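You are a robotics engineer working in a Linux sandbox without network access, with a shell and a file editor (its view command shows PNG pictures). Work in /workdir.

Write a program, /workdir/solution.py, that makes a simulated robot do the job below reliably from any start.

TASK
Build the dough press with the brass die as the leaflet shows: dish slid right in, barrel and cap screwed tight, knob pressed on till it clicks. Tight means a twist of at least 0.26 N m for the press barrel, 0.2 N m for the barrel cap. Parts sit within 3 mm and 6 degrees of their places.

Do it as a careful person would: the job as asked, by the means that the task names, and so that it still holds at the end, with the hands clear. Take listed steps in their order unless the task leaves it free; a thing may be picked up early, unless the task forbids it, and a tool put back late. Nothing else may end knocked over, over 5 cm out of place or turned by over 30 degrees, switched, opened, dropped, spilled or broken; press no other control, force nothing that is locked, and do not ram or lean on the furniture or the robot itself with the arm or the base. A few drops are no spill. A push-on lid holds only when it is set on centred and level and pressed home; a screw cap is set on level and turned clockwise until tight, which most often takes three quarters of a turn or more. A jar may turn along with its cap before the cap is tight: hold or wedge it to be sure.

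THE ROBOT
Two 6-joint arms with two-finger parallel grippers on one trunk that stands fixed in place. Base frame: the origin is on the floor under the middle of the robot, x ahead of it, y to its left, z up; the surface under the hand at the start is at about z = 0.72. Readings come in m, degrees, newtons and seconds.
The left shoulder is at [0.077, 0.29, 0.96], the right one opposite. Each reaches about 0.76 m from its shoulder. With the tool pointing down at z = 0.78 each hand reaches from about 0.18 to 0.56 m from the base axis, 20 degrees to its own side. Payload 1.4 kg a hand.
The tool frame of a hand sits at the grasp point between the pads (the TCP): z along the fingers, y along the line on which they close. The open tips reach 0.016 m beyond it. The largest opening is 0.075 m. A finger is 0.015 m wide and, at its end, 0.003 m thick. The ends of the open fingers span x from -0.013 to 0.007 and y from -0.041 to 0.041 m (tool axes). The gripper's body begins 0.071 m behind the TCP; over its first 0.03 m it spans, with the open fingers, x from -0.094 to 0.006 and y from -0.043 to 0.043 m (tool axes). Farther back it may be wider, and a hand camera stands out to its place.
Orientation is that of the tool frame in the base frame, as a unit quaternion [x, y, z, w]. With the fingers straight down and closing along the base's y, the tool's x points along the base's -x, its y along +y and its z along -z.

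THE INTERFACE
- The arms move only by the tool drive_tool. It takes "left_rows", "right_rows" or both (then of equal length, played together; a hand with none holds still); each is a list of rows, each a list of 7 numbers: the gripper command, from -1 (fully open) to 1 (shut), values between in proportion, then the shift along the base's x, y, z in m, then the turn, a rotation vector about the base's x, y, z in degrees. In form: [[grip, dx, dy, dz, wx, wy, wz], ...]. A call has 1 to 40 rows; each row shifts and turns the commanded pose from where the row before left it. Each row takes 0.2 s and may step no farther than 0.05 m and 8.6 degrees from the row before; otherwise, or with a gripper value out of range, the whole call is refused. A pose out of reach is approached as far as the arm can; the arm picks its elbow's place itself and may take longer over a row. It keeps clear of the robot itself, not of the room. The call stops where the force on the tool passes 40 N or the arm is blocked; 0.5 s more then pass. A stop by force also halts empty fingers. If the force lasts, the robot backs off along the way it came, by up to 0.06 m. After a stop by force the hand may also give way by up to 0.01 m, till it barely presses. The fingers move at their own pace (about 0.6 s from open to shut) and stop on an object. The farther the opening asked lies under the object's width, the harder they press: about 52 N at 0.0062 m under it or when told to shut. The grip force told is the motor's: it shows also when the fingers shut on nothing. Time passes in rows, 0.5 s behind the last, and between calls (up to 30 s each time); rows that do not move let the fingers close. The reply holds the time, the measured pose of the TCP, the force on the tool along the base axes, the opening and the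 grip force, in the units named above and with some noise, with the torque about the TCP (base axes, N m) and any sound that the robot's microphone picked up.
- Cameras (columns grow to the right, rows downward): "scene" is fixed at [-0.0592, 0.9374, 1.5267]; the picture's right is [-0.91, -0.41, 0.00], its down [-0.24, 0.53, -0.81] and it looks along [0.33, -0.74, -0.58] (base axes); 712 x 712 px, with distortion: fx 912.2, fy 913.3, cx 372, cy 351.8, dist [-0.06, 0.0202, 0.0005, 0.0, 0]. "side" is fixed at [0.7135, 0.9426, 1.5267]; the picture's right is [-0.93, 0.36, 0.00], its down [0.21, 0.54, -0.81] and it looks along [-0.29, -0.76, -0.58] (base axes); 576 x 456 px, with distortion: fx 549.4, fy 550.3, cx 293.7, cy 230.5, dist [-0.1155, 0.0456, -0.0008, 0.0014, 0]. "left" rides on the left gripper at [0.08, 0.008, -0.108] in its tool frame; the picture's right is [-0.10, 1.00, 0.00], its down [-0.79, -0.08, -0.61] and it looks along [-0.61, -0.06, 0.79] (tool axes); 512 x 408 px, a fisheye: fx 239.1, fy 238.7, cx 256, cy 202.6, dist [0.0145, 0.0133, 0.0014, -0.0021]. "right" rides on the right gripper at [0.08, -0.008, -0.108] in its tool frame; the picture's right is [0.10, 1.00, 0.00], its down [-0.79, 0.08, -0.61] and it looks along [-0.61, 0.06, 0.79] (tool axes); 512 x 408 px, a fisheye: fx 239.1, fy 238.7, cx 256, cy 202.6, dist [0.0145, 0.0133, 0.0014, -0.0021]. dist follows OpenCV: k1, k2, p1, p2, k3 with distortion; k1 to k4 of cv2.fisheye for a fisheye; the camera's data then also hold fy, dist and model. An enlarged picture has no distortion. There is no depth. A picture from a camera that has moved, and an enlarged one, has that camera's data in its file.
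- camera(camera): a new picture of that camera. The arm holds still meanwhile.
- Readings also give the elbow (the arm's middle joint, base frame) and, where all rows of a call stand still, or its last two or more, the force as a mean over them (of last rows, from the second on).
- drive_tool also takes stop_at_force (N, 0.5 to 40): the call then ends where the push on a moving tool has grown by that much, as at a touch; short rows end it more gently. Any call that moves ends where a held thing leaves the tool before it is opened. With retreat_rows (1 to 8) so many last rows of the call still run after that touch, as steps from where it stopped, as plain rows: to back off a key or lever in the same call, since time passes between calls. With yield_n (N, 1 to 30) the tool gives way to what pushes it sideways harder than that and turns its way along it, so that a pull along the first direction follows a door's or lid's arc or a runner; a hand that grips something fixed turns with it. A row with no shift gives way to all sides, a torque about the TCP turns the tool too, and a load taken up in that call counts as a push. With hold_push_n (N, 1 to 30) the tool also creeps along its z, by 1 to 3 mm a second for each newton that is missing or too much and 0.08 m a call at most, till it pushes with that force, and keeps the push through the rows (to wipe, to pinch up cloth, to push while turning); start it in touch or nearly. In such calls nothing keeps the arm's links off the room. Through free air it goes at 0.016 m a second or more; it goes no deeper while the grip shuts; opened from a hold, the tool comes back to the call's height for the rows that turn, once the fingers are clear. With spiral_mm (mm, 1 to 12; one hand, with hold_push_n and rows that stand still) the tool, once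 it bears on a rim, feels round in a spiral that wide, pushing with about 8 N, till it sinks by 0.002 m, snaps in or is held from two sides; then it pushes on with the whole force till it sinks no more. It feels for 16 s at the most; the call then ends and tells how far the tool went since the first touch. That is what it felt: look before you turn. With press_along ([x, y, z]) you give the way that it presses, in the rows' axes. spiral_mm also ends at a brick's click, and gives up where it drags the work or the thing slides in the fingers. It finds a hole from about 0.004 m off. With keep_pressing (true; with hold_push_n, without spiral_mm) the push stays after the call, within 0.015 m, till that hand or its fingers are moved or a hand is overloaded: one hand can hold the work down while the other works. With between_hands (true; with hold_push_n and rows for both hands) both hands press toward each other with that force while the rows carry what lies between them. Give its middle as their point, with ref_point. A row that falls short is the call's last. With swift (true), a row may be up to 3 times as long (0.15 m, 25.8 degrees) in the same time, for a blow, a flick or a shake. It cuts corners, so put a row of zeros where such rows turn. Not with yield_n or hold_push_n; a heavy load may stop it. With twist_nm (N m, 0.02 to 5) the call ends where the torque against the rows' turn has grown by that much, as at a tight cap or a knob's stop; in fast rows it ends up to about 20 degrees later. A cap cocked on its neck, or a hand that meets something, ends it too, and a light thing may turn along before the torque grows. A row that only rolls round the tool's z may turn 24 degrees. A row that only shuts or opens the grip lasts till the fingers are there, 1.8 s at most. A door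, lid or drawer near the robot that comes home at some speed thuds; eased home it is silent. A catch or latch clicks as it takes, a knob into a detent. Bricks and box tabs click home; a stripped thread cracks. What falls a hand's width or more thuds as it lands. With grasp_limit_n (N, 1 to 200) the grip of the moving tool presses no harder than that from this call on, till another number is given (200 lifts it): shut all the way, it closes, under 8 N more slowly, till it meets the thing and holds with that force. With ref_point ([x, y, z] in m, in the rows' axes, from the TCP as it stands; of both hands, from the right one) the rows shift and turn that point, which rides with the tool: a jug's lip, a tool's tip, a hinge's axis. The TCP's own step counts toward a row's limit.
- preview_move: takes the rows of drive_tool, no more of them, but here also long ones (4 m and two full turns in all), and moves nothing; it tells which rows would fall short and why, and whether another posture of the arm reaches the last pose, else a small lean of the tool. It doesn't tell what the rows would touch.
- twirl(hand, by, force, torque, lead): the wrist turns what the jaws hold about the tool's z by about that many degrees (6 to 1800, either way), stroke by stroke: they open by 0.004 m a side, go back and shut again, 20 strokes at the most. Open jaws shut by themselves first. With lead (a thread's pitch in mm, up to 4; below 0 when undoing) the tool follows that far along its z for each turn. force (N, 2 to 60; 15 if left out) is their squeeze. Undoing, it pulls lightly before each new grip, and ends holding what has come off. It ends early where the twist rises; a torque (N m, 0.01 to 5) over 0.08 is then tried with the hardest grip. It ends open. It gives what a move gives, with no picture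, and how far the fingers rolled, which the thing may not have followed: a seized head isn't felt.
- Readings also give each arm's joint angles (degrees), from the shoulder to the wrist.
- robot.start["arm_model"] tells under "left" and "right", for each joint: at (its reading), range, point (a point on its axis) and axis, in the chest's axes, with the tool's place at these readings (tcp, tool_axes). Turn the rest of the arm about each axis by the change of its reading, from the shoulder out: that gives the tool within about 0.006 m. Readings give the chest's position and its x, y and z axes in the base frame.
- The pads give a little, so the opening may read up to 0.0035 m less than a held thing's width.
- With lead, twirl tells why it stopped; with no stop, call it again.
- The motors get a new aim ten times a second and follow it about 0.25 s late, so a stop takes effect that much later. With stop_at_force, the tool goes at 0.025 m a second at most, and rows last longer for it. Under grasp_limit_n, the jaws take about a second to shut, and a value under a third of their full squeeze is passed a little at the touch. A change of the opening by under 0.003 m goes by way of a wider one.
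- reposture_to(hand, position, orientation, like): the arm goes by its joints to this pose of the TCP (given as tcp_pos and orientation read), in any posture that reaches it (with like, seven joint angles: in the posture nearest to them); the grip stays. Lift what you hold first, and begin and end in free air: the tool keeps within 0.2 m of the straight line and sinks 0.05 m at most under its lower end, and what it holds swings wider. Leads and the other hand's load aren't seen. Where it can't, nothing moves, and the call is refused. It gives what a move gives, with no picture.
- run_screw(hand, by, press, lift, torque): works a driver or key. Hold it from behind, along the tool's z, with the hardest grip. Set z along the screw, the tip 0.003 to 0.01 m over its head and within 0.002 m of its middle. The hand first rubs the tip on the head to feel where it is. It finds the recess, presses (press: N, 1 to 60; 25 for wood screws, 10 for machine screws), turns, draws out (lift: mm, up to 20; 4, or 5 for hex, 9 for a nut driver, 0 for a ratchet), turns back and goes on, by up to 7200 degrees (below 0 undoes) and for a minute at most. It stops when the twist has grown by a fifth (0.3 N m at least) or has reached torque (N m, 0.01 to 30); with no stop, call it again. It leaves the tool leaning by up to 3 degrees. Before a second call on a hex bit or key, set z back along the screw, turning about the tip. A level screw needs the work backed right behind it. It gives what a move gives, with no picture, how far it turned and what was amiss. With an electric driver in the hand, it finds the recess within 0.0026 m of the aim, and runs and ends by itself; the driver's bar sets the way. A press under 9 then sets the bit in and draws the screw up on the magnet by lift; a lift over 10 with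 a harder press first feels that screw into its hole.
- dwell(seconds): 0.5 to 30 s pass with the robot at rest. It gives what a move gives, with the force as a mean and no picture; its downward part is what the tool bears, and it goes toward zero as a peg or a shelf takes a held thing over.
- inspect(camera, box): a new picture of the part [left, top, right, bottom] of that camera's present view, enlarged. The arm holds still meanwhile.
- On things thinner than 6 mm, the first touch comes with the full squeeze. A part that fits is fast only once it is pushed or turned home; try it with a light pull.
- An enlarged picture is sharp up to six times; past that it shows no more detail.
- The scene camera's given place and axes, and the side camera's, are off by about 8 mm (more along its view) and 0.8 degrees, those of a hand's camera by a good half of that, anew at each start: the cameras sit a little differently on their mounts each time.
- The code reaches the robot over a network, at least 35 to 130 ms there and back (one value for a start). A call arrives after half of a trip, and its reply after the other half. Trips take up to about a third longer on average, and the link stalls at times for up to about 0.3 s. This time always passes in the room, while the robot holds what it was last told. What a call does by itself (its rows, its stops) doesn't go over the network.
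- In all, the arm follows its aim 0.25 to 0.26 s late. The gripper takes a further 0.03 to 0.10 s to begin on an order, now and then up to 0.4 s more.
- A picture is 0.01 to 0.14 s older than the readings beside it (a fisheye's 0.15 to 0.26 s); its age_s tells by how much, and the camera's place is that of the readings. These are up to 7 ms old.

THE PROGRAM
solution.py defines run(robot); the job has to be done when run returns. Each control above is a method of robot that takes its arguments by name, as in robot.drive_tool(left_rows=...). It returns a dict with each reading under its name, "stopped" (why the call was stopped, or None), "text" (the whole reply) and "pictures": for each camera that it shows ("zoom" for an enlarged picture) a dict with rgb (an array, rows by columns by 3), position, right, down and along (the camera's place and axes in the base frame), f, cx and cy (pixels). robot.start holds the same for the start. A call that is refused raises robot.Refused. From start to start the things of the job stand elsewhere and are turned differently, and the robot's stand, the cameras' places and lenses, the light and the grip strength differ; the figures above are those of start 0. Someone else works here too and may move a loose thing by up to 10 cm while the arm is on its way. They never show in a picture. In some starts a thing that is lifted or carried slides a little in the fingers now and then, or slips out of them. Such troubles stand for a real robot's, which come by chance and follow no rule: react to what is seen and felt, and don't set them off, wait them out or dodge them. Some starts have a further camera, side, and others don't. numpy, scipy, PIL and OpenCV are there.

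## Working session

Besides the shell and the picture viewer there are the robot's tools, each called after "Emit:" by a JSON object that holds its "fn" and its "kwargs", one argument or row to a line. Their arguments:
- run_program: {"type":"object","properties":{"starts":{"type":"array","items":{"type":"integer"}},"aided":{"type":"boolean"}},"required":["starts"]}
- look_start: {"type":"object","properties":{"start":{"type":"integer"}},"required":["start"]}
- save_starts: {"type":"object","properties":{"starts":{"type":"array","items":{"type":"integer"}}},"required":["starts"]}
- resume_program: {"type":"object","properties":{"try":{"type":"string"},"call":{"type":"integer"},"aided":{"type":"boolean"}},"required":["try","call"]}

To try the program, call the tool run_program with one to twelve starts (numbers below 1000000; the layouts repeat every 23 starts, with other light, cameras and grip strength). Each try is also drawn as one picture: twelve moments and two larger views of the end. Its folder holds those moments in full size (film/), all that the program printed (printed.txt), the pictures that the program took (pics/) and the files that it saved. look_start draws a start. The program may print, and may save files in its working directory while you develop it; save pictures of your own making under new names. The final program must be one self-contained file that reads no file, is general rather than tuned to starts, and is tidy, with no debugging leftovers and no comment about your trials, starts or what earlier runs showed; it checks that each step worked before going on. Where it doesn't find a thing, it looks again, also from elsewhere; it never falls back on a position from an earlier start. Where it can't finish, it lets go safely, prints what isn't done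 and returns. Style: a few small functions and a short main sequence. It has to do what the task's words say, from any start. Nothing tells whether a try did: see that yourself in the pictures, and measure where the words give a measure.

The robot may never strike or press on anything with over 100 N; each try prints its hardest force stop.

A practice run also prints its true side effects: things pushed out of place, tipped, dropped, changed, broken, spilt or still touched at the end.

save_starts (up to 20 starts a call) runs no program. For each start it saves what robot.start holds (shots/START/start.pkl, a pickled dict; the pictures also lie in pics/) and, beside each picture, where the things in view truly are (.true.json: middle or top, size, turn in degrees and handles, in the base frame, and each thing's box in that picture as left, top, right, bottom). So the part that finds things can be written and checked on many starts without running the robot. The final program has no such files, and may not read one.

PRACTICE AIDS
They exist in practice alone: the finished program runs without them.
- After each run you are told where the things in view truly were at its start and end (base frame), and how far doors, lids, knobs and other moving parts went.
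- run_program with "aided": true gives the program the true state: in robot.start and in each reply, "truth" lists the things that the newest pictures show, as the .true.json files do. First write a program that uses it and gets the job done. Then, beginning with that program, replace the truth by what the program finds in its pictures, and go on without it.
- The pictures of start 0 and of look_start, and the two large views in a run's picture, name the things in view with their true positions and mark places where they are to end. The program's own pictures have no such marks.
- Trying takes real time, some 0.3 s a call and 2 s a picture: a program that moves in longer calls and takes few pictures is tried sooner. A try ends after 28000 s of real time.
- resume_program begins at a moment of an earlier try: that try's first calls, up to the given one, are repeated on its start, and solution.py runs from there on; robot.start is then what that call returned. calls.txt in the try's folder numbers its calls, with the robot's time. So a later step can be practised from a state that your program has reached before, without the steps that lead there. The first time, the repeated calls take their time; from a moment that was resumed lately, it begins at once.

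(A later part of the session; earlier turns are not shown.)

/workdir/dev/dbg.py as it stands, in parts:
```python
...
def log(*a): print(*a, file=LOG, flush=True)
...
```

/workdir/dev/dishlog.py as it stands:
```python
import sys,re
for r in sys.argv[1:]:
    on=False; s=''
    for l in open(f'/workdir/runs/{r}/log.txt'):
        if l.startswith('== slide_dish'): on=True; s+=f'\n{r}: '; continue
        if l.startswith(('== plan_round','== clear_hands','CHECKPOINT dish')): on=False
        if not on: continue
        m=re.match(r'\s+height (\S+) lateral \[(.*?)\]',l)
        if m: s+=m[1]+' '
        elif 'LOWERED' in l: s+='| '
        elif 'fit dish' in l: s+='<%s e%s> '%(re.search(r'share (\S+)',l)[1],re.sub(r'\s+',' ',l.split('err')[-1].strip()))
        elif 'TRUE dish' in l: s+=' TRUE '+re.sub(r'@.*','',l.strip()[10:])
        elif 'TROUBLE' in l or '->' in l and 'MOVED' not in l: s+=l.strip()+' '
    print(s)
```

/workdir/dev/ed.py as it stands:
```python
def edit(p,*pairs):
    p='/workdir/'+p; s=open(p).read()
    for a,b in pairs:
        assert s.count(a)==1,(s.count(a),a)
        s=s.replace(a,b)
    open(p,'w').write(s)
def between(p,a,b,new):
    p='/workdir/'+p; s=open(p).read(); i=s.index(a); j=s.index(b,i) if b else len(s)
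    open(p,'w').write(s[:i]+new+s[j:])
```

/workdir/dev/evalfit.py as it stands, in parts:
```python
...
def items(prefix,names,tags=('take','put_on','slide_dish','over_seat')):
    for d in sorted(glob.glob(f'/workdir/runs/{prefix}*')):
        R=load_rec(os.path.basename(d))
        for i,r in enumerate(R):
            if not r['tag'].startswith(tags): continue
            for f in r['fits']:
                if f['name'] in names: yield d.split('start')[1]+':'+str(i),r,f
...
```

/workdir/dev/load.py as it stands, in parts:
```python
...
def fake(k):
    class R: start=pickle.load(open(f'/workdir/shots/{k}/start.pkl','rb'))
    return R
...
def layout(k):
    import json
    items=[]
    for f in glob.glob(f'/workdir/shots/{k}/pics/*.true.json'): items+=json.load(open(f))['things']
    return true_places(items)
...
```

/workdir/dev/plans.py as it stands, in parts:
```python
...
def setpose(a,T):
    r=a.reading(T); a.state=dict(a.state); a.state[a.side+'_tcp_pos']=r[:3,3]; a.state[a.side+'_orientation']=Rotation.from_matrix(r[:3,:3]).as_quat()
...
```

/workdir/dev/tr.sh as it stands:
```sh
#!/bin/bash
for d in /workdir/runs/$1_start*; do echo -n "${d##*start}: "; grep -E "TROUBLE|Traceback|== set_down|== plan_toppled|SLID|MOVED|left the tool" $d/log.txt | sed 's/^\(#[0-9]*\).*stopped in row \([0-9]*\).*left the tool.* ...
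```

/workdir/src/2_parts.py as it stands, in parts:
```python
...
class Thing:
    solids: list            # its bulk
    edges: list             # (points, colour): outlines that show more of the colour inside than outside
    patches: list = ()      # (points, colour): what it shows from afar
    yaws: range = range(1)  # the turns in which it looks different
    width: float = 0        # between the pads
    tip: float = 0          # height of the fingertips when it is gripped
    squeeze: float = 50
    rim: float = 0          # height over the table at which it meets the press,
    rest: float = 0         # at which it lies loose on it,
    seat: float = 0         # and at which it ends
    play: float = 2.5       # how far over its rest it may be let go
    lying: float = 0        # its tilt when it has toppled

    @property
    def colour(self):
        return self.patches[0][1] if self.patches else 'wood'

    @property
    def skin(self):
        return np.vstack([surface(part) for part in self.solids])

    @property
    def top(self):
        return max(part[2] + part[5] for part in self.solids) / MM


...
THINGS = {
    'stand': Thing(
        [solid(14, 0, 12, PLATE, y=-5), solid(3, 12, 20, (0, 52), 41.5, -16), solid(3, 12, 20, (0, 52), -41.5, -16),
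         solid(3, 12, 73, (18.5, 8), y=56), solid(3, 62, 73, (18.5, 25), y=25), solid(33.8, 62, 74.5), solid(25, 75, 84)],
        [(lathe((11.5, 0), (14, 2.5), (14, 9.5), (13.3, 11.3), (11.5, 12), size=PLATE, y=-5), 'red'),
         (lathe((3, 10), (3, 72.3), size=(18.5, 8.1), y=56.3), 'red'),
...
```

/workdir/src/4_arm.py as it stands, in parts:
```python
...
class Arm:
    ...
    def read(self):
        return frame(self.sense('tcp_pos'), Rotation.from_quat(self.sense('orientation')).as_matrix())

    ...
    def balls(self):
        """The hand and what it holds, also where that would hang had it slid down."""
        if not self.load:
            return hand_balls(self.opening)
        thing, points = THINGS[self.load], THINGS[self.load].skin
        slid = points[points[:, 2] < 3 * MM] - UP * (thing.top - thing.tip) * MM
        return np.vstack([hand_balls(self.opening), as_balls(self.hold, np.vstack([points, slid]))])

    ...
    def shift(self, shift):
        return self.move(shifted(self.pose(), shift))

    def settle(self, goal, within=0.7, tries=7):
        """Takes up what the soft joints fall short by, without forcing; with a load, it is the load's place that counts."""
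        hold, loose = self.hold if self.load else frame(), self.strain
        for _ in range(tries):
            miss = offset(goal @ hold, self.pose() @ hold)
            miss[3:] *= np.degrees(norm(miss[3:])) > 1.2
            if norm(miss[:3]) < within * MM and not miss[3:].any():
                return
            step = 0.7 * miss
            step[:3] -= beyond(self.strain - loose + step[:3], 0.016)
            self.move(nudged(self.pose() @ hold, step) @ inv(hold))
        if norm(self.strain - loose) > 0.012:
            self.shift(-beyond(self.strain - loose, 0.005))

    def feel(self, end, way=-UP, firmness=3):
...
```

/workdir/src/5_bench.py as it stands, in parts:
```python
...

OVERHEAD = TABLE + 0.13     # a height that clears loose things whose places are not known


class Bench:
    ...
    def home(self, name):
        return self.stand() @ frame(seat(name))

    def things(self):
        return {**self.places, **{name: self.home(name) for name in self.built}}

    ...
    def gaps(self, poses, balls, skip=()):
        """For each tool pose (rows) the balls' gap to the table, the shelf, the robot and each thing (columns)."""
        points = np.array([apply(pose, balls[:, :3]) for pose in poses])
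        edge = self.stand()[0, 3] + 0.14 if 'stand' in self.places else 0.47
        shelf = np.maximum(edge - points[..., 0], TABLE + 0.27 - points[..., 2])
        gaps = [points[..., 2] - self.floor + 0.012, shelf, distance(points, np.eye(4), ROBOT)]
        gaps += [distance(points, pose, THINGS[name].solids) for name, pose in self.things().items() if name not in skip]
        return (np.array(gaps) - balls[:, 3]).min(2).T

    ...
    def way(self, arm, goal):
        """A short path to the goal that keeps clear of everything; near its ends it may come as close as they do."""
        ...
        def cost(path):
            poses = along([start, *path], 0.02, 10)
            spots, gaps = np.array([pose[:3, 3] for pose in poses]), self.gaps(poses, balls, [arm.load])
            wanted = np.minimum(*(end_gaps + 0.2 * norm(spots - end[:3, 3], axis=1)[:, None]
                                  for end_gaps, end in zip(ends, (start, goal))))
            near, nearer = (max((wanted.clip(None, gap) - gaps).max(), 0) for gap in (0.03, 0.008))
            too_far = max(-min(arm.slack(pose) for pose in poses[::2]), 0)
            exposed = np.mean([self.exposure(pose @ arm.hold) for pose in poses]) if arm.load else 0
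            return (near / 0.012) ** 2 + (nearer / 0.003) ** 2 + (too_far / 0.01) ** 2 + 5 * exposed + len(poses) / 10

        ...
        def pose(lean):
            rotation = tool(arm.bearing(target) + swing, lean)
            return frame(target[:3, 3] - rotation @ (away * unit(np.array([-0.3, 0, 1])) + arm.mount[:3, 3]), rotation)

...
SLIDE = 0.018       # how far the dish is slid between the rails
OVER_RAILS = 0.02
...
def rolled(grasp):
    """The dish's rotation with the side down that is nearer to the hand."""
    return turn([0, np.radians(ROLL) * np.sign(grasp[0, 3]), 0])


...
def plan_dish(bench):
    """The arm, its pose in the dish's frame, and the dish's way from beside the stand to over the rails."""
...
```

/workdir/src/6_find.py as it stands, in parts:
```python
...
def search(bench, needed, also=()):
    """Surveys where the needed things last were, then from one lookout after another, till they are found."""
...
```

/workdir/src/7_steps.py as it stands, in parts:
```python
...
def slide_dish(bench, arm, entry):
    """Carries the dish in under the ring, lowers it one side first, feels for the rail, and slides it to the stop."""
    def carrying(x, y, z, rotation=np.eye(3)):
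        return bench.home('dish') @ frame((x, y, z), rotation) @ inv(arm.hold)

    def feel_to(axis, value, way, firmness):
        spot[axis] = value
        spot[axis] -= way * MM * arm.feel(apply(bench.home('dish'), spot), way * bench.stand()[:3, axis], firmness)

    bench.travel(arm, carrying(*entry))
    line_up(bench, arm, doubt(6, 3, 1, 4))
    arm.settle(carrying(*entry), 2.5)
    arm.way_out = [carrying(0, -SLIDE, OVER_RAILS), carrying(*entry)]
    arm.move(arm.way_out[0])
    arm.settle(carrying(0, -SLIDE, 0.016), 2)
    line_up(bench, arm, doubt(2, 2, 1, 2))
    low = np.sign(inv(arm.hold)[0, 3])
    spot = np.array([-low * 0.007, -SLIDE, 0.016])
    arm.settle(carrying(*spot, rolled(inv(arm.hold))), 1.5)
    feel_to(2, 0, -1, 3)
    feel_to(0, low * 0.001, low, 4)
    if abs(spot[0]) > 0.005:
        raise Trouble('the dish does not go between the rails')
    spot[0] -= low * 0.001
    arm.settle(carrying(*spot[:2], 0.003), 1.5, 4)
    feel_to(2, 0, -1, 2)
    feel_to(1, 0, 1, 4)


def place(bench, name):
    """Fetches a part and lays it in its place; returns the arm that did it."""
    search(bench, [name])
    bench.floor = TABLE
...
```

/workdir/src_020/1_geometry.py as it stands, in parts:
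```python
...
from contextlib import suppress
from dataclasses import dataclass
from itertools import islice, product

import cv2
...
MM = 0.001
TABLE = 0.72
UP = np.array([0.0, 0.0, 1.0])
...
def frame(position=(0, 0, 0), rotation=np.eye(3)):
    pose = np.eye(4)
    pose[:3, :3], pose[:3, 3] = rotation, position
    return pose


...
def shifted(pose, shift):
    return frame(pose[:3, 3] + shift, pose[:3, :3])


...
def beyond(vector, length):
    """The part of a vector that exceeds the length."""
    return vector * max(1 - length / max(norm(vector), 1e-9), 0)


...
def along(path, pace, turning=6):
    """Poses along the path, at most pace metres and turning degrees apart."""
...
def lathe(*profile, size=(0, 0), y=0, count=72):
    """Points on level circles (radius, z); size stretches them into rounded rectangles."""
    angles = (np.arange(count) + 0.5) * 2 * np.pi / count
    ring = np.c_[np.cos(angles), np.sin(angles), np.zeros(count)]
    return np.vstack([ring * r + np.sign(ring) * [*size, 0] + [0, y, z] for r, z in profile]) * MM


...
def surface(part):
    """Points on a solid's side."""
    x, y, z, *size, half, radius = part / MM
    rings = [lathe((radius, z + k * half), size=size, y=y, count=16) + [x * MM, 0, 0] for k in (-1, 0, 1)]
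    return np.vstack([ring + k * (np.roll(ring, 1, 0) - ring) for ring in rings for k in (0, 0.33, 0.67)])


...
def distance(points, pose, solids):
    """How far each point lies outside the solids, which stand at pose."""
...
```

```bash
cd /workdir && cp -r src src_022 && python3 dev/dishlog.py $(cd runs; ls -d 022_start*) | cut -c1-700; python3 dev/sq.py 022_start28 "slide_dish" 70 -v | cut -c1-230
```

```text
022_start23: <0.76 e[-1.8 3.3 0.8]> <0.82 e[-3.9 -1.7 4.8]> 13.2 9.9 8.1 6.4 6.4 6.2 6.1 6.5 | 3.5 1.4 1.2 1.0 1.0 0.8 1.2 | 2.0 1.9 1.6 2.0 | 16.1 14.7 14.4 13.6 8.8 4.7 1.6 1.4 1.4 1.1 0.7 1.5 |  TRUE [0.396, 0.063, 0.741] yaw -88.0 tilt 0 [0.732, 0.75] <0.82 e[ 1.2 -1.7 0.3]> -> 0.6 

022_start25: <0.85 e[ 1.2 -0.3 3.1]> <0.90 e[-3.5 -3.2 5.4]> 13.9 8.8 6.5 6.4 6.2 6.1 6.6 | 5.2 1.3 0.4 0.4 0.5 0.3 0.9 | 1.8 1.5 1.2 1.4 | 16.4 15.5 12.7 9.3 3.3 0.0 -2.4 -2.7 -3.0 -3.2 -3.0 -2.5 |  TRUE [0.408, 0.009, 0.741] yaw 77.0 tilt 0 [0.732, 0.75] <0.94 e[ 1.9 -2.3 1.4]> -> 1.8 

022_start26: <0.91 e[-4. 2.4 -0.3]> <0.95 e[-2. -0.7 4.2]> 14.8 14.4 10.1 6.2 5.9 5.9 5.7 6.2 | 8.5 8.1 6.7 4.5 3.1 1.6 0.3 -1.4 -1.4 -1.9 -1.9 -2.3 | 1.3 0.9 0.6 0.9 | 17.1 15.7 10.8 6.3 2.7 -1.6 -2.5 -2.5 -2.7 -2.7 -1.8 |  TRUE [0.459, 0.006, 0.741] yaw 4.0 tilt 0 [0.732, 0.75] <0.81 e[-2.3 0.7 0.5]> -> 0.5 

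022_start28: <0.80 e[-1.1 1. 4.6]> <0.82 e[ 0.2 -1.4 2.6]> 16.5 12.8 9.2 7.0 6.6 6.4 5.9 6.4 | 8.0 8.0 6.6 6.1 5.1 4.8 4.0 -2.1 -3.3 -3.2 -3.4 -3.4 | 3.2 2.1 2.0 2.5 2.6 | 14.6 14.1 14.0 13.8 13.8 14.0 |  TRUE [0.461, -0.097, 0.741] yaw 88.0 tilt 1 [0.732, 0.751] <0.77 e[ 7.4 3.7 -4.2]> -> inf TROUBLE the dish does not lie in its place 
022_start28: <0.82 e[ -1.2 11.1 -16.4]> <0.80 e[ -0.2 5. -11.6]> 15.0 13.3 11.6 8.7 3.3 -1.5 -5.5 -7.3 -7.5 -7.8 -8.8 -9.4 -9.7 -9.6 | 6.6 6.7 1.8 -1.7 -8.8 -8.8 -8.8 -8.5 -8.3 -8.3 | TROUBLE the dish does not go between the rails 
022_start28: <0.74 e[-0.2 2.1 1.1]> <0.86 e[-0.4 -2.2 3.2]> 13.7 9.7 7.8 7.7 7.6 7.4 7.6 | 6.8 5.3 0.9 0.5 0.5 0.4 0.0 0.7 | 2.7 2.3 1.9 2.3 | 16.4 15.9 15.2 14.5 8.4 5.7 1.4 -0.4 -0.5 -0.6 -0.7 -0.9 -0.6 |  TRUE [0.475, -0.096, 0.741] yaw 89.0 tilt 0 [0.732, 0.75] <0.80 e[ 0.5 -1.9 0.3]> -> -0.1 

022_start30: <0.90 e[ 2. -0.3 5.2]> <0.85 e[-2.5 -4.6 5. ]> 13.4 8.7 7.5 7.3 7.3 7.7 | 6.3 2.3 1.5 1.1 0.7 0.5 1.6 | 2.6 2.3 2.1 2.2 | 16.5 16.1 15.2 12.7 9.1 5.5 0.5 -0.4 -0.6 -0.6 -0.6 -0.3 |  TRUE [0.447, -0.029, 0.742] yaw 90.0 tilt 1 [0.732, 0.751] <0.88 e[ 0.9 -3.7 0.4]> -> 0.7 

022_start31: <0.89 e[-0.2 2.4 3.1]> <0.88 e[-0.2 -1.4 4.4]> 17.0 16.6 13.1 9.2 7.3 7.3 8.4 7.6 | 10.1 8.1 4.0 0.5 -2.3 -2.6 -3.1 -3.4 -3.6 -3.5 | 3.0 3.0 2.7 2.8 | 15.4 12.7 8.7 5.2 1.2 -0.9 -2.0 -2.3 -2.5 -2.8 -2.2 |  TRUE [0.473, 0.084, 0.741] yaw -89.0 tilt 0 [0.732, 0.75] <0.72 e[ 0.5 -2.9 0.9]> -> 1.0 

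022_start32: <0.89 e[ 1.6 -0.6 2.8]> <0.83 e[-3.6 -4.3 3.9]> 13.3 9.1 8.3 8.3 8.3 8.7 | 6.2 2.8 1.9 1.8 1.4 1.0 2.3 | 3.8 3.6 2.9 3.1 | 16.4 16.0 15.8 13.9 7.8 1.3 1.2 1.1 0.8 0.8 1.2 |  TRUE [0.42, -0.053, 0.741] yaw -89.0 tilt 0 [0.732, 0.75] <0.91 e[ 2.2 -2.7 1.5]> -> 0.9 

022_start33: <0.75 e[-1.9 1.8 4.1]> <0.68 e[-2.5 -0.5 2.4]> 15.3 13.2 11.3 7.8 6.6 6.9 6.2 4.9 3.7 4.7 | 13.0 12.8 12.7 12.4 8.7 5.1 3.6 0.0 -0.2 -0.7 -0.6 -0.8 -0.7 | 1.1 1.0 0.8 1.0 | 16.8 16.6 14.9 11.1 7.6 3.4 -1.0 -1.1 -1.1 -1.2 -1.5 -1.2 |  TRUE [0.48, 0.065, 0.743] yaw 95.0 tilt 3 [0.732, 0.754] <0.73 e[ 1.3 -1.2 1.1]> -> 0.8 

022_start35: <0.83 e[-4.4 1.2 1.7]> <0.92 e[-2.3 -0.9 4.5]> 12.2 9.0 7.4 7.0 6.8 6.5 7.0 | 5.7 2.1 0.9 0.7 0.3 0.7 1.3 | 2.5 1.8 1.4 0.9 1.4 | 16.3 15.3 15.2 13.9 9.1 5.3 5.2 -1.1 -1.3 -1.4 -1.5 -1.7 -1.2 |  TRUE [0.328, 0.047, 0.741] yaw -83.0 tilt 0 [0.732, 0.75] <0.83 e[ 1.7 -1.4 -0.2]> -> -0.7 

022_start37: <0.92 e[-5.3 1.7 4.2]> <0.91 e[-0.7 -0.6 3.9]> 12.8 9.3 5.3 5.5 5.3 4.8 5.5 | 5.3 3.1 0.6 0.3 0.0 -0.1 -0.2 0.4 | 1.0 0.5 0.1 0.6 | 16.9 16.4 15.0 11.0 7.6 4.2 0.4 0.1 -0.2 -0.3 -0.2 0.1 |  TRUE [0.509, -0.001, 0.741] yaw 99.0 tilt 0 [0.732, 0.75] <0.86 e[ 0.7 -2.2 1.3]> -> 2.0 

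022_start38: <0.71 e[0.1 1.3 2. ]> <0.92 e[-2.2 -1. 3.9]> 23.2 23.2 23.4 23.4 23.0 | 15.2 13.5 11.8 11.0 10.9 10.0 9.1 8.8 7.8 6.7 6.0 | TROUBLE the dish does not go between the rails 
022_start38: <0.73 e[ 2.3 -0.9 0.8]> <0.90 e[ 0.2 -1.4 4.3]> 14.2 14.3 14.0 13.7 14.2 | 8.7 8.4 7.7 7.2 6.2 5.6 3.5 3.1 2.2 1.5 -8.6 | 7.3 4.6 3.5 3.6 3.6 | 12.4 10.2 9.1 7.3 1.5 -0.4 -0.5 -0.4 -0.5 -0.4 |  TRUE [0.505, 0.037, 0.744] yaw 98.0 tilt 5 [0.732, 0.757] <0.80 e[ 2.3 -1.6 1.3]> -> 0.7 

022_start39: <0.83 e[0.2 0.8 4.3]> <0.75 e[-2.9 -4. 4.9]> 12.0 9.7 6.3 6.1 5.9 5.9 6.4 | 6.2 1.9 1.4 1.1 0.9 0.8 2.2 | 2.2 1.9 1.5 1.9 | 16.4 16.1 15.5 13.7 8.3 6.5 3.0 -0.5 -0.7 -1.2 -1.3 -1.5 -1.7 |  TRUE [0.481, 0.001, 0.741] yaw 86.0 tilt 0 [0.732, 0.75] <0.85 e[ 2.4 -3.5 0.4]> -> 1.0 
== slide_dish (0.08, -0.01, 0.02)
#66 r n34 p [392,-204,779] F [-1.7,-1.2,-0.8] T [-0.01,0.1,0.02] gap 2.3 56.7
pic 33 dish 0.80 moved [-1.1 -0.4 -0.6 1.2 1 0.5] err [-1.1 1 4.6]
pic 33 press 0.74 moved [-0.8 1.9 0.2 -0.1 0.1 0.1]
#68 r n3 p [396,-198,776] F [-0.3,-0.2,-1.3] T [-0.02,0.09,0.0] gap 2.3 57.4
#69 r n13 p [398,-113,774] F [-0.6,-0.7,-0.2] T [0.01,0.1,0.0] gap 2.3 56.9
#70 r n3 p [398,-113,770] F [0.0,-0.1,-0.6] T [-0.04,0.11,0.05] gap 2.3 57.1
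pic 34 dish 0.82 moved [0.7 -1.1 0.5 -0.5 0.1 0] err [0.2 -1.4 2.6]
pic 34 press 0.86 moved [0.3 -0.4 0.2 0.1 0 0.2]
#72 r n4 p [396,-109,762] F [0.8,0.7,-1.8] T [-0.04,0.14,0.01] gap 2.3 57.0
#73 r n3 p [397,-109,765] F [1.3,0.7,-2.2] T [-0.07,0.06,0.01] gap 2.3 56.6
#74 r n3 p [400,-107,765] F [1.1,-0.4,-1.3] T [-0.04,0.08,0.01] gap 2.3 57.0 h16.5[1.9 0.6 0] s [4 2 2]
#75 r n3 p [398,-108,761] F [-0.8,0.2,-0.3] T [-0.04,0.11,-0.04] gap 2.3 57.3 h12.8[0.8 0.2 0] s [4 2 2]
#76 r n3 p [398,-108,758] F [-0.7,0.2,-1.0] T [-0.04,0.07,0.05] gap 2.3 56.9 h9.2[1 0.2 0] s [4 2 2]
#77 r n3 p [398,-108,755] F [0.0,-1.3,2.7] T [-0.11,0.09,0.02] gap 2.3 56.8 h7.0[0.5 0.3 0] s [4 2 0]
#78 r n3 p [398,-108,755] F [-0.2,0.4,4.3] T [-0.17,0.09,-0.03] gap 2.3 57.0 h6.6[0.9 -0.1 0] s [3 2 -4]
#79 r n3 p [398,-107,754] F [-1.0,-0.1,5.1] T [-0.2,0.06,-0.03] gap 2.3 57.0 h6.4[1.2 0.3 0] s [2 1 -7]
#80 r n3 p [398,-107,754] F [-1.8,-2.0,7.8] T [-0.14,0.03,-0.05] gap 2.3 57.1 h5.9[1.2 0.7 0] s [2 1 -11]
#81 r n4 p [399,-108,754] F [1.7,0.3,2.0] T [-0.02,0.02,-0.09] gap 2.3 57.2 h6.4[1.7 0.1 0] s [2 2 -2]; L5.9
#82 r n3 p [399,-108,754] F [1.2,0.5,3.0] T [-0.13,0.04,0.0] gap 2.3 57.4 h8.0[1.6 0 1] s [1 -1 -3]
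#83 r n3 p [399,-109,754] F [1.4,0.8,1.5] T [-0.09,0.05,-0.02] gap 2.3 57.1 h8.0[1.6 0 1.4] s [0 -5 -3]
#84 r n3 p [399,-110,754] F [0.9,0.5,2.2] T [-0.09,0.05,-0.03] gap 2.3 57.4 h6.6[1.6 0 1.8] s [-1 -7 -4]
#85 r n3 p [399,-111,754] F [0.6,1.7,4.0] T [-0.05,0.01,-0.01] gap 2.3 57.2 h6.1[1.7 0 2.4] s [-2 -10 -5]
#86 r n3 p [399,-113,754] F [0.4,1.8,3.2] T [-0.04,0.05,0.01] gap 2.3 57.2 h5.1[1.8 0 3] s [-3 -12 -7]
#87 r n3 p [399,-113,754] F [0.9,1.5,5.0] T [-0.09,0.04,0.0] gap 2.3 57.6 h4.8[2.1 0 3.3] s [-5 -16 -9]
#88 r n3 p [399,-114,754] F [0.2,2.0,4.3] T [-0.1,0.04,-0.04] gap 2.3 56.7 h4.0[2.1 0 3.6] s [-5 -19 -10]
#89 r n3 p [401,-120,754] F [0.0,1.4,4.4] T [-0.08,0.05,0.0] gap 2.3 56.8 h-2.1[4 0 3.9] s [-6 -17 -10]
#90 r n3 p [401,-122,754] F [-0.3,3.7,4.6] T [-0.09,0.05,0.0] gap 2.3 57.1 h-3.3[4.1 0 4.1] s [-6 -19 -9]
#91 r n3 p [401,-122,754] F [0.6,3.0,3.0] T [-0.01,0.07,0.07] gap 2.3 57.2 h-3.2[3.9 0 4.6] s [-5 -22 -9]
#92 r n3 p [401,-123,754] F [0.3,4.1,1.6] T [-0.04,0.04,0.12] gap 2.3 57.4 h-3.4[3.6 0 5.1] s [-5 -25 -9]
#93 r n3 p [400,-123,756] F [-0.6,2.2,-1.0] T [0.09,0.01,0.16] gap 2.3 56.9 h-3.4[3.1 0 5.6] s [-1 -21 -6]; L-3.4
#94 r n4 p [402,-120,755] F [-0.6,2.8,0.1] T [0.05,0.11,0.1] gap 2.3 57.3
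#95 r n3 p [402,-118,755] F [-0.5,1.6,1.0] T [0.14,0.03,0.08] gap 2.3 57.4
#96 r n3 p [401,-118,755] F [0.9,1.5,1.1] T [0.21,0.05,0.16] gap 2.3 56.6
#97 r n3 p [400,-118,755] F [-2.1,0.1,-0.3] T [0.2,0.07,0.08] gap 2.3 57.2
#98 r n3 p [401,-117,755] F [-0.3,0.0,3.7] T [0.28,0.05,0.1] gap 2.3 57.0 h3.2[3.7 -2.1 0] s [-13 -14 -8]
#99 r n3 p [400,-116,753] F [0.5,0.2,4.7] T [0.31,-0.01,0.13] gap 2.3 57.3 h2.1[2.9 -1 0] s [-15 -14 -11]
#100 r n3 p [400,-116,753] F [2.2,0.3,7.5] T [0.24,-0.01,0.18] gap 2.3 57.0 h2.0[2.8 -0.8 0] s [-17 -14 -15]
#101 r n3 p [400,-116,753] F [2.3,0.1,10.8] T [0.14,0.06,0.2] gap 2.3 57.3 h2.5[2.6 -1 0] s [-18 -13 -19]
#102 r n3 p [400,-117,753] F [0.4,0.0,4.4] T [0.12,-0.01,0.14] gap 2.3 57.1 h2.6[3.4 -2 0] s [-16 -13 -13]; L2.5
#103 r n3 p [401,-117,754] F [-0.8,-0.3,5.7] T [0.25,-0.06,0.16] gap 2.3 56.6 h14.6[0 -1.6 -0.4] s [-12 -13 -13]
#104 r n3 p [401,-117,754] F [-0.9,-0.1,5.4] T [0.24,0.01,0.1] gap 2.3 57.7 h14.1[0 -2.4 -0.9] s [-8 -11 -13]
#105 r n3 p [402,-117,754] F [-2.0,-1.5,5.1] T [0.23,0.02,0.12] gap 2.3 56.9 h14.0[0 -2.3 -1.9] s [-5 -10 -12]
#106 r n3 p [402,-117,755] F [-2.1,-0.6,5.9] T [0.22,-0.02,0.07] gap 2.3 57.5 h13.8[0 -2.3 -2.5] s [-1 -9 -11]
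#107 r n3 p [403,-116,755] F [-2.8,-1.3,5.1] T [0.2,-0.02,0.14] gap 2.3 57.0 h13.8[0 -2.2 -3.1] s [2 -7 -10]
#108 r n4 p [402,-116,754] F [1.3,1.3,4.2] T [-0.13,0.12,0.09] gap 2.3 57.5 h14.0[0 -2.3 -1.3] s [-9 -10 -11]; L13.8 |sta [489,-97,762] y-91 t0 |dis [461,-97,741] y88 t1
#109 r n2 p [395,-122,750] F [-0.4,-0.2,1.5] T [0.02,-0.01,0.06] gap 16.5 0.1
MOVED dish [0.46, -0.09, 0.74] 88.0 @ 109 -> [0.45, -0.09, 0.74] 89.0 tilt 0 @ 110
#110 r n9 p [389,-131,789] F [-0.1,0.4,-0.3] T [0.07,0.05,0.02] gap 16.5 0.0
== over_seat dish
pic 35 dish 0.77 moved [-12.3 2.6 -4.2 2.9 3 2] err [7.4 3.7 -4.2]
pic 35 press 0.84 moved [0.6 -2.4 0 0.1 0 -0.3]; -> inf
TROUBLE the dish does not lie in its place
== clear_hands
#112 r n18 p [393,-135,915] F [-0.7,0.0,-1.2] T [0.04,-0.01,-0.04] gap 16.5 0.1
#113 r n14 p [465,-111,849] F [-2.0,-1.0,0.4] T [0.02,0.03,0.03] gap 74.3 0.0
== over_seat dish
pic 36 dish 0.47 moved [-9.2 8.5 6.3 0.2 2 1.4] err [10.5 9.7 6.3]
pic 36 dish 0.67 moved [-20.5 4.6 -5.5 13.7 -0.1 0.3] err [-0.8 5.9 -5.5]
pic 36 press 0.71 moved [-0.4 1 -0.1 -0.1 -0.1 0]; -> inf
== plan_dish; cost dish 2.6; -> ('right', array([-12., -61., 28]), 'lean 20', (0, -0.09, 0.02))
== take dish
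#115 r n15 p [400,-102,801] F [-0.5,0.3,1.2] T [0.01,0.0,-0.02] gap 24.4 0.2
pic 37 dish 0.69 moved [1.2 11.6 -5.4 -8 1.7 3.5] err [0.8 16.5 -10.8]
#117 r n9 p [397,-79,758] F [-1.3,-0.9,-0.4] T [-0.01,0.0,0.04] gap 24.4 0.0
#118 r n3 p [398,-77,757] F [-0.9,-0.8,1.0] T [0.03,0.0,0.02] gap 24.4 0.0
pic 38 dish 0.70 moved [-0.5 1.1 -1.3 0.2 0 -3.8] err [0.3 17.6 -12.1]
#120 r n5 p [399,-74,752] F [-2.3,-4.2,6.0] T [0.1,-0.15,-0.02] gap 24.4 0.1
#121 r n3 p [399,-74,751] F [-4.0,-4.8,10.4] T [0.22,-0.22,0.0] gap 24.3 0.1
#122 r n3 p [399,-74,751] F [-4.0,-6.6,14.6] T [0.26,-0.29,-0.03] gap 24.2 0.1
```

```bash
cd /workdir && cat > dev/twist.py <<'E'
import sys,re,glob
for d in sorted(glob.glob(f'/workdir/runs/{sys.argv[1]}_start*')):
    on=False; s=d.split('start')[-1]+':'; seq=[]
    for l in open(d+'/log.txt'):
        if l.startswith('== screw'): on=True; seq=[]; name=l.split()[2]; continue
        if on and (l.startswith('==') or 'TRUE stand' in l):
            on=False; s+=f' {name[:3]} '+' '.join(seq[-12:])
            m=re.search(r'yaw (\S+)',l); s+=' yaw '+(m[1] if m else '?')+' |'
        if not on: continue
        m=re.match(r'#\d+ \S+ \w n(\d+) (.*)p \[.*F \[(.*?)\] T \[(.*?)\] gap (\S+) (\S+)(.*)',l)
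        if m:
            F=[float(x) for x in m[3].split(',')]; T=float(m[4].split(',')[2])
            if 'twist_nm' in m[2]: seq=[('S' if 'STOP' in m[7] else 's')+f'{T:.2f}']
            elif m[1]=='3' and float(m[6])>20 and 'grasp' not in m[2]: seq.append(f'{T:.2f}({(F[0]**2+F[1]**2)**.5:.0f})')
        if 'MOVED stand' in l: seq.append('M')
    print(s.replace('0.','.'))
E
python3 dev/twist.py 022; ls runs/022_start37; grep -n -i -E "tight|twist|N m" runs/022_start37/*.txt | grep -v "^runs/022_start37/log" | head
```

```text
23: bar S-.10 .15(2) .28(1) .22(2) .43(4) .50(3) .64(3) yaw -89.0 | cap S-.14 .19(1) .24(2) .32(2) .30(1) .47(2) .65(3) yaw -89.0 |
25: bar S.05 .21(2) .26(3) .34(1) .26(2) .27(1) .42(1) .57(1) yaw -103.0 | cap S-.15 .18(2) .24(1) .27(1) .31(1) .30(2) .32(2) .61(1) yaw -103.0 |
26: bar S-.11 .12(3) .20(2) .28(1) .38(2) .50(4) .58(3) yaw 4.0 | cap S-.08 .25(1) .22(3) .26(1) .26(2) .26(3) .34(3) .60(2) yaw 4.0 |
28: bar S-.08 .04(1) .14(2) .25(1) .27(2) .33(3) .50(2) .59(2) yaw -91.0 | cap S-.19 .18(1) .26(1) .31(1) .30(2) .27(2) .26(2) .30(2) .62(4) yaw -92.0 |
30: bar S-.09 .14(1) .28(1) .41(1) .37(2) .30(2) .56(4) yaw -9.0 | cap S-.18 .20(3) .23(1) .27(2) .30(1) .31(2) .36(2) .36(3) .52(4) yaw -9.0 |
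31: bar S-.09 .13(1) .31(2) .42(3) .50(1) .68(2) yaw -89.0 | cap S-.13 .26(2) .26(1) .28(2) .33(3) .39(3) .43(2) .66(4) yaw -89.0 |
32: bar S-.06 .22(2) .33(0) .42(2) .60(1) yaw -89.0 | cap S-.06 .16(2) .26(1) .29(2) .30(1) .29(1) .28(0) .54(3) yaw -89.0 |
33: bar S-.01 .17(1) .33(2) .41(3) .55(3) yaw -85.0 | cap S-.16 .29(3) .30(2) .33(3) .33(3) .49(2) .64(3) yaw -85.0 |
35: bar S.00 .21(2) .31(2) .39(2) .49(2) .62(2) yaw -83.0 | cap S-.22 .25(2) .25(1) .25(2) .39(6) .33(2) .31(2) .53(1) yaw -83.0 |
37: bar S-.38 .41(4) .65(3) yaw -85.0 | cap S-.10 .21(1) .26(2) .33(2) .33(1) .30(1) .64(4) yaw -85.0 |
38: bar S-.09 .23(2) .21(1) .37(2) .45(3) .54(2) yaw -82.0 |
39: bar S-.04 .22(4) .22(3) .35(3) .40(4) .50(5) M .46(4) .44(2) .54(2) yaw -10.0 | cap S-.18 .29(2) .30(3) .25(1) .38(2) .41(2) M .51(4) yaw -103.0 |
calls.txt
film
film.png
log.txt
pics
printed.txt
rec.pkl
solution.py
state_barrel.pkl
state_cap.pkl
state_die.pkl
state_dish.pkl
state_gasket.pkl
state_knob.pkl
state_plunger.pkl
state_prep.pkl
```

```bash
cd /workdir && cat > /tmp/e1.py <<'E'
exec(open('/workdir/dev/ed.py').read())
edit('src/1_geometry.py',
('''    """Points on a solid's side."""
    x, y, z, *size, half, radius = part / MM
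    rings = [lathe((radius, z + k * half), size=size, y=y, count=16) + [x * MM, 0, 0] for k in (-1, 0, 1)]
    return np.vstack([ring + k * (np.roll(ring, 1, 0) - ring) for ring in rings for k in (0, 0.33, 0.67)])
''','''    """Evenly spaced points round a solid's foot, waist and top."""
    ring = lathe((part[6] / MM, 0), size=part[3:5] / MM)
    run = np.cumsum(norm(ring - np.roll(ring, 1, 0), axis=1))
    ring = np.transpose([np.interp(np.arange(48) * run[-1] / 48, run, values, period=run[-1]) for values in ring.T])
    return np.vstack([ring + part[:3] + UP * k * part[5] for k in (-1, 0, 1)])
'''),
('from dataclasses import dataclass\n','from dataclasses import dataclass\nfrom functools import cached_property\n'))
edit('src/2_parts.py',('''    @property
    def skin''','''    @cached_property
    def skin'''))
edit('src/5_bench.py',
('poses = along([start, *path], 0.02, 10)','poses = along([start, *path], 0.015, 8)'),
('for pose in poses[::2]), 0)','for pose in poses[::3]), 0)'),
('5 * exposed + len(poses) / 10','5 * exposed + len(poses) / 13'))
edit('src/4_arm.py',
('''    def settle(self, goal''','''    def ease(self, loose):
        """Takes back most of the strain that has built up since it was as given."""
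        if norm(self.strain - loose) > 0.008:
            self.shift(-beyond(self.strain - loose, 0.004))

    def settle(self, goal'''),
('''        if norm(self.strain - loose) > 0.012:
            self.shift(-beyond(self.strain - loose, 0.005))
''','''        if norm(self.strain - loose) > 0.012:
            self.ease(loose)
'''))
edit('src/7_steps.py',
('''    arm.settle(carrying(*spot, rolled(inv(arm.hold))), 1.5)
    feel_to(2, 0, -1, 3)
''','''    arm.settle(carrying(*spot, rolled(inv(arm.hold))), 1.5)
    loose = arm.strain
    feel_to(2, 0, -1, 3)
'''),
('''    def feel_to(axis, value, way, firmness):
        spot[axis] = value
''','''    def feel_to(axis, value, way, firmness):
        arm.ease(loose)
        spot[axis] = value
'''),
('''    spot[0] -= low * 0.001
    arm.settle(carrying(*spot[:2], 0.003), 1.5, 4)
    feel_to(2, 0, -1, 2)
    feel_to(1, 0, 1, 4)
''','''    spot[0] -= low * 0.001
    arm.ease(loose)
    arm.settle(carrying(*spot[:2], 0.003), 1.5, 3)
    feel_to(2, 0, -1, 2)
    for firmness in (4, 5, 6):
        feel_to(1, 0, 1, firmness)
        if spot[1] > -0.003:
            break
'''))
E
python3 /tmp/e1.py && ./build.sh dev/full.py && sed -n 1,40p dev/load.py && (python3 dev/plans.py 0 1 2 3 4 5 6 7 8 9 10 11 > /tmp/p1.txt 2>&1 & python3 dev/plans.py 12 13 14 15 16 17 18 19 20 21 22 > /tmp/p2.txt 2>&1; wait; cat /tmp/p1.txt /tmp/p2.txt)
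```

```text
1533 solution.py
import pickle,sys,glob,os
sys.path.insert(0,'/workdir/dev')
from mont import mont
for _f in sorted(glob.glob('/workdir/src/[1-9]_*.py')): exec(compile(open(_f).read(),_f,'exec'))
np.set_printoptions(precision=2,suppress=True,linewidth=200)
def fake(k):
    class R: start=pickle.load(open(f'/workdir/shots/{k}/start.pkl','rb'))
    return R
def draw(view,thing,T,im=None):
    im=view.lens['rgb'][...,::-1].copy() if im is None else im
    for c,_,u,n in view.outlines(thing,T,6):
        m,s=view.find_edges(c,u,n,3); ok=(abs(((m-u)*n).sum(1))<1)&(s>.06)
        for p,o in zip(u,ok):
            if np.abs(p).max()<5000: cv2.circle(im,(int(round(p[0]*16)),int(round(p[1]*16))),14,(0,255,0) if o else (255,0,255),-1,cv2.LINE_AA,4)
    return im
def load_rec(run):
    return pickle.load(open((glob.glob(f'/workdir/runs/{run}/rec.pkl')+glob.glob(f'/workdir/runs/{run}*/rec.pkl'))[0],'rb'))
def view_of(r): return View(dict(r['pic'],rgb=cv2.imdecode(r['jpg'],1)),r['pose'],r['wood'])
def mmdeg(v): return np.r_[v[:3]*1e3, np.degrees(v[3:])]
NAMES={'press stand':'stand','catch dish':'dish','stick die':'die','noodle die':'noodle die','press gasket':'gasket','gasket rest':'rest','press barrel':'barrel','press plunger':'plunger','barrel cap':'cap','palm knob':'knob','leaflet':'leaflet'}
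def true_places(items):
    out={}
    for t in items:
        if t['name'] in NAMES:
            T=frame([*t['centre'][:2],t['foot_top_z'][0]],spin(t['yaw']))
            out[NAMES[t['name']]]=T@frame([0,-.0965,0],spin(90)) if t['name']=='leaflet' else T@frame([0,.005,0]) if t['name']=='press stand' else T
    return out
def layout(k):
    import json
    items=[]
    for f in glob.glob(f'/workdir/shots/{k}/pics/*.true.json'): items+=json.load(open(f))['things']
    return true_places(items)
ORDER=['dish','die','gasket','barrel','plunger','cap','knob']
 0 |dis c3 l20 -12,-61 e88,-18 H40 |die H0 |gas E64 H0 |bar H0 |plu H0 W2,6 |cap E47 H22 W2,6 |kno H0 W2,6 14s
 1 |dis c13 l45 -25,-61 e-88,-18 H42 |die E75 H12 |gas E75 H10 |bar E75 H0 |plu E70 H0 W1,6 |cap E79 H0 W1,7 |kno E75 H0 W3,7 12s
 2 |dis c3 l20 -12,-61 e88,-18 E71 H40 |die H0 |gas H0 |bar H0 |plu H0 |cap E80 H0 W2,7 |kno H0 W2,6 13s
 3 |dis c4 l20 -18,-61 e-78,-65 H40 |die E75 H0 |gas E77 H0 |bar H26 |plu H0 |cap H0 W1,6 |kno H0 13s
 4 |dis c5 l20 36,-47 e88,-18 H40 |die E75 H12 |gas H0 |bar H28 |plu E65 H0 |cap E69 H0 W1,6 |kno H0 W2,6 13s
 5 |dis c3 l20 18,-61 e88,-18 H40 |die H12 |gas H0 |bar H26 |plu H0 |cap H22 W1,6 |kno H0 W2,6 12s
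 6 |dis c4 l20 -18,-61 e-78,-65 H40 |die H12 |gas H10 |bar E73 H0 W1,7 |plu E75 H0 |cap E75 H0 W2,7 |kno E73 H0 W3,8 14s
 7 |dis c4 l20 -12,-61 e88,-18 E69 H40 |die H12 |gas E51 H0 |bar H26 |plu H0 |cap E74 H0 W1,6 |kno H0 W2,6 14s
 8 |dis c4 l20 3,-61 e88,-18 E53 H40 |die E78 H0 |gas E78 H0 |bar E78 H0 |plu H0 |cap E60 H22 W2,7 |kno E78 H0 W2,6 12s
 9 |dis c3 l20 -12,-61 e88,-18 E54 H0 |die E41 H0 |gas E71 H0 |bar H26 |plu H0 |cap H0 W2,6 |kno H0 W2,6 13s
10 |dis c3 l20 3,-61 e88,-18 E65 H40 |die H0 |gas H0 |bar H0 |plu H0 |cap E65 H23 W2,7 |kno H0 W2,6 13s
11 |dis c5 l25 20,-61 e88,-18 H40 |die H0 |gas E77 H0 |bar H0 |plu E36 H0 |cap E55 H0 W1,7 |kno H0 W2,6 13s
12 |dis c3 l20 -12,-61 e88,-18 E78 H0 |die H0 |gas H0 |bar H0 |plu H0 |cap H22 W1,6 |kno H0 W3,7 13s
13 |dis c6 l25 36,-49 e88,-18 H40 |die E74 H0 |gas H0 |bar H26 |plu H0 W1,6 |cap E67 H0 W2,7 |kno H0 W2,6 13s
14 |dis c4 l20 -12,-61 e78,-65 E47 H40 |die H0 |gas H0 |bar H0 |plu H0 |cap E60 H0 W2,7 |kno H0 W2,6 13s
15 |dis c4 l20 3,-61 e78,-65 E45 H40 |die H0 |gas H0 |bar H26 |plu H0 |cap E74 H0 W2,7 |kno H0 W2,6 13s
16 |dis c3 l20 -12,-61 e88,-18 E50 H40 |die H0 |gas E67 H0 |bar H0 |plu H0 |cap H0 W1,6 |kno H0 W2,6 14s
17 |dis c9 l20 -36,-41 e-88,-18 H120 W1,8 |die H0 |gas H10 |bar H0 |plu H0 |cap H0 W2,7 |kno H0 W2,6 12s
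18 |dis c3 l20 -12,-61 e78,-65 E76 H40 |die H0 |gas H0 |bar H0 W1,6 |plu H0 W1,6 |cap H0 W1,6 |kno H0 W2,6 13s
19 |dis c5 l20 -12,-61 e88,-18 E40 H40 |die E77 H0 |gas E72 H0 |bar E77 H0 |plu E75 H0 |cap H23 W1,6 |kno E77 H0 W2,6 14s
20 |dis c3 l20 -12,-61 e78,-65 E59 H40 |die H0 |gas H0 |bar H0 |plu H0 |cap H0 W1,6 |kno H0 W2,6 13s
21 |dis c3 l20 -12,-61 e88,-18 H40 |die H0 |gas H0 |bar H0 |plu H0 |cap H0 W1,6 |kno H0 W2,6 13s
22 |dis c4 l15 -13,-61 e78,-65 H160 W2,7 |die E53 H0 |gas H0 |bar H0 |plu H0 |cap E50 H0 W2,7 |kno H0 W2,6 15s
```

```bash
cd /workdir && bash dev/tr.sh 022 300 | grep -o -E "^[0-9]+:|MOVED plunger[^;]*" | tr '\n' ' '; echo; cat > dev/dishgap.py <<'E'
exec(open('/workdir/dev/plans.py').read().split('for k in (map')[0])
for k in (map(int,sys.argv[1:]) if sys.argv[1:] else range(23)):
    b=Bench(fake(k)); b.places=layout(k); lf=b.places.pop('leaflet',None); b.floor=TABLE; b.origins={n:p[:3,3] for n,p in b.places.items()}; s=f'{k:2d}'
    n='dish'; a,g,plan=plan_dish(b); th=THINGS[n]
    setpose(a,shifted(b.places[n]@g,UP*.022)); a.load=n; a.hold=inv(g); a.opening=th.width*MM
    goal=b.home(n)@frame(plan)@g
    for nm,path in (('way',[a.pose(),*b.way(a,goal)]),('in',[goal,b.home(n)@frame((0,-SLIDE,OVER_RAILS))@g])):
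        pth=along(path,.003,2); G=b.gaps(pth,a.balls(),[n]).min(0)*1e3; names=['table','shelf','robot']+[x for x in b.things() if x!=n]
        s+=f' |{nm} '+' '.join(f'{x[:3]}{v:.0f}' for x,v in zip(names,G) if v<30 and x not in('table',))
    print(s,flush=True)
E
python3 dev/dishgap.py
```

```text
23: 25: 26: 28: 30: MOVED plunger [0.477,-0.175,0.787] 45.0 @ 57 -> [0.483,-0.175,0.787] 38.0 tilt 0 @ 58 31: MOVED plunger [0.515,-0.053,0.787] 18.0 @ 64 -> [0.529,-0.049,0.787] 12.0 tilt 0 @ 65 32: 33: MOVED plunger [0.529,-0.073,0.787] -117.0 @ 56 -> [0.534,-0.072,0.787] -118.0 tilt 0 @ 57 35: MOVED plunger [0.374,-0.102,0.787] -23.0 @ 85 -> [0.385,-0.098,0.787] -27.0 tilt 0 @ 86 37: 38: MOVED plunger [0.507,-0.094,0.787] 51.0 @ 55 -> [0.482,-0.012,0.745] 16.0 tilt 85 @ 56 MOVED plunger [0.485,-0.011,0.745] 20.0 @ 65 -> [0.485,-0.01,0.745] 17.0 tilt 91 @ 66 MOVED plunger [0.489,-0.008,0.745] 9.0 @ 76 -> [0.485,0.003,0.744] -20.0 tilt 96 @ 77 MOVED plunger 39: 
 0 |way sta12 cap11 |in sta7 cap11
 1 |way she20 sta7 plu19 |in she17 sta7 plu19
 2 |way sta12 plu23 |in sta7
 3 |way sta7 plu22 cap11 |in sta7 plu21 cap11
 4 |way sta12 plu9 cap11 |in sta7 cap11
 5 |way sta12 plu17 cap11 |in sta7 plu17 cap11
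 6 |way sta7 cap16 |in sta7 cap16
 7 |way sta12 plu8 cap11 |in sta7 plu14 cap11
 8 |way sta12 plu5 cap13 |in sta7 plu7 cap13
 9 |way sta12 cap12 |in sta7 cap13
10 |way sta12 plu8 cap14 |in sta7 plu11 cap14
11 |way sta12 plu9 |in sta7 plu9
12 |way rob19 sta12 plu7 cap8 |in sta7 plu18 cap11
13 |way sta12 |in sta7
14 |way sta7 plu16 cap17 |in sta7 plu16 cap17
15 |way sta7 plu4 cap12 |in sta7 plu9 cap12
16 |way sta12 plu10 cap19 |in sta7 plu10 cap19
17 |way she12 sta12 plu12 |in she14 sta7 plu14
18 |way rob17 sta7 plu16 cap17 |in rob17 sta7 plu29 cap17
19 |way sta12 plu27 cap11 |in sta7 plu27 cap11
20 |way sta7 cap11 |in sta7 cap11
21 |way sta12 plu16 cap11 |in sta7 plu16 cap11
22 |way sta7 plu22 cap25 |in sta7 plu17 cap25
```

```bash
cd /workdir && cat > /tmp/e2.py <<'E'
exec(open('/workdir/dev/ed.py').read())
edit('src/5_bench.py',
('''        gaps += [distance(points, pose, THINGS[name].solids) for name, pose in self.things().items() if name not in skip]
''','''        gaps += [distance(points, pose, THINGS[name].solids) - BERTH * bool(THINGS[name].lying and name in self.places)
                 for name, pose in self.things().items() if name not in skip]
'''),
('''OVERHEAD = TABLE + 0.13     # a height that clears loose things whose places are not known
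''','''OVERHEAD = TABLE + 0.13     # a height that clears loose things whose places are not known
BERTH = 0.012               # the extra room given to things that can topple
'''))
E
python3 /tmp/e2.py; sed -i 's/G=b.gaps(pth,a.balls(),\[n\]).min(0)\*1e3;/BERTH=0; G=b.gaps(pth,a.balls(),[n]).min(0)*1e3; BERTH=.012;/; s/s+=f. |{nm} ./s+=f" |{nm} c{C[-1]:.0f} H{(max(p[2,3] for p in pth)-goal[2,3])*1e3:.0f} e{plan[0]*1e3:.0f},{plan[1]*1e3:.0f} " /' dev/dishgap.py; python3 dev/dishgap.py | sed 's/|in c[0-9]* H-*[0-9]* e[-0-9,]*/|in/'
```

```text
 0 |way c3 H40 e88,-18 sta12 cap11 |in sta7 cap11
 1 |way c6 H42 e-88,-18 she20 sta7 plu19 |in she17 sta7 plu19
 2 |way c6 H40 e88,-18 sta12 plu23 |in sta7
 3 |way c3 H40 e-78,-65 sta7 plu22 cap11 |in sta7 plu21 cap11
 4 |way c3 H40 e88,-18 sta12 plu24 cap11 |in sta7 cap11
 5 |way c3 H40 e88,-18 sta12 plu17 cap11 |in sta7 plu17 cap11
 6 |way c3 H40 e-78,-65 sta7 cap16 |in sta7 cap16
 7 |way c4 H40 e78,-65 sta7 cap14 |in sta7 cap14
 8 |way c4 H40 e78,-65 sta7 cap19 |in sta7 cap19
 9 |way c2 H0 e88,-18 sta12 cap12 |in sta7 cap13
10 |way c4 H40 e78,-65 sta7 cap20 |in sta7 cap20
11 |way c5 H121 e88,-18 sta12 plu19 |in sta7 plu12
12 |way c7 H160 e88,-18 sta12 plu18 cap11 |in sta7 plu18 cap11
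13 |way c3 H40 e88,-18 sta12 |in sta7
14 |way c4 H40 e0,-95 sta9 |in sta9
15 |way c5 H40 e0,-95 sta9 |in sta9
16 |way c3 H40 e78,-65 sta7 cap28 |in sta7 cap28
17 |way c9 H160 e-88,-18 she8 sta12 plu18 |in she12 sta7 plu18
18 |way c6 H120 e78,-65 rob15 sta7 cap17 |in rob17 sta7 plu29 cap17
19 |way c3 H40 e88,-18 sta12 plu27 cap11 |in sta7 plu27 cap11
20 |way c3 H40 e78,-65 sta7 cap11 |in sta7 cap11
21 |way c4 H40 e78,-65 sta7 cap11 |in sta7 cap11
22 |way c8 H161 e78,-65 sta7 plu22 cap25 |in sta7 plu22 cap25
```

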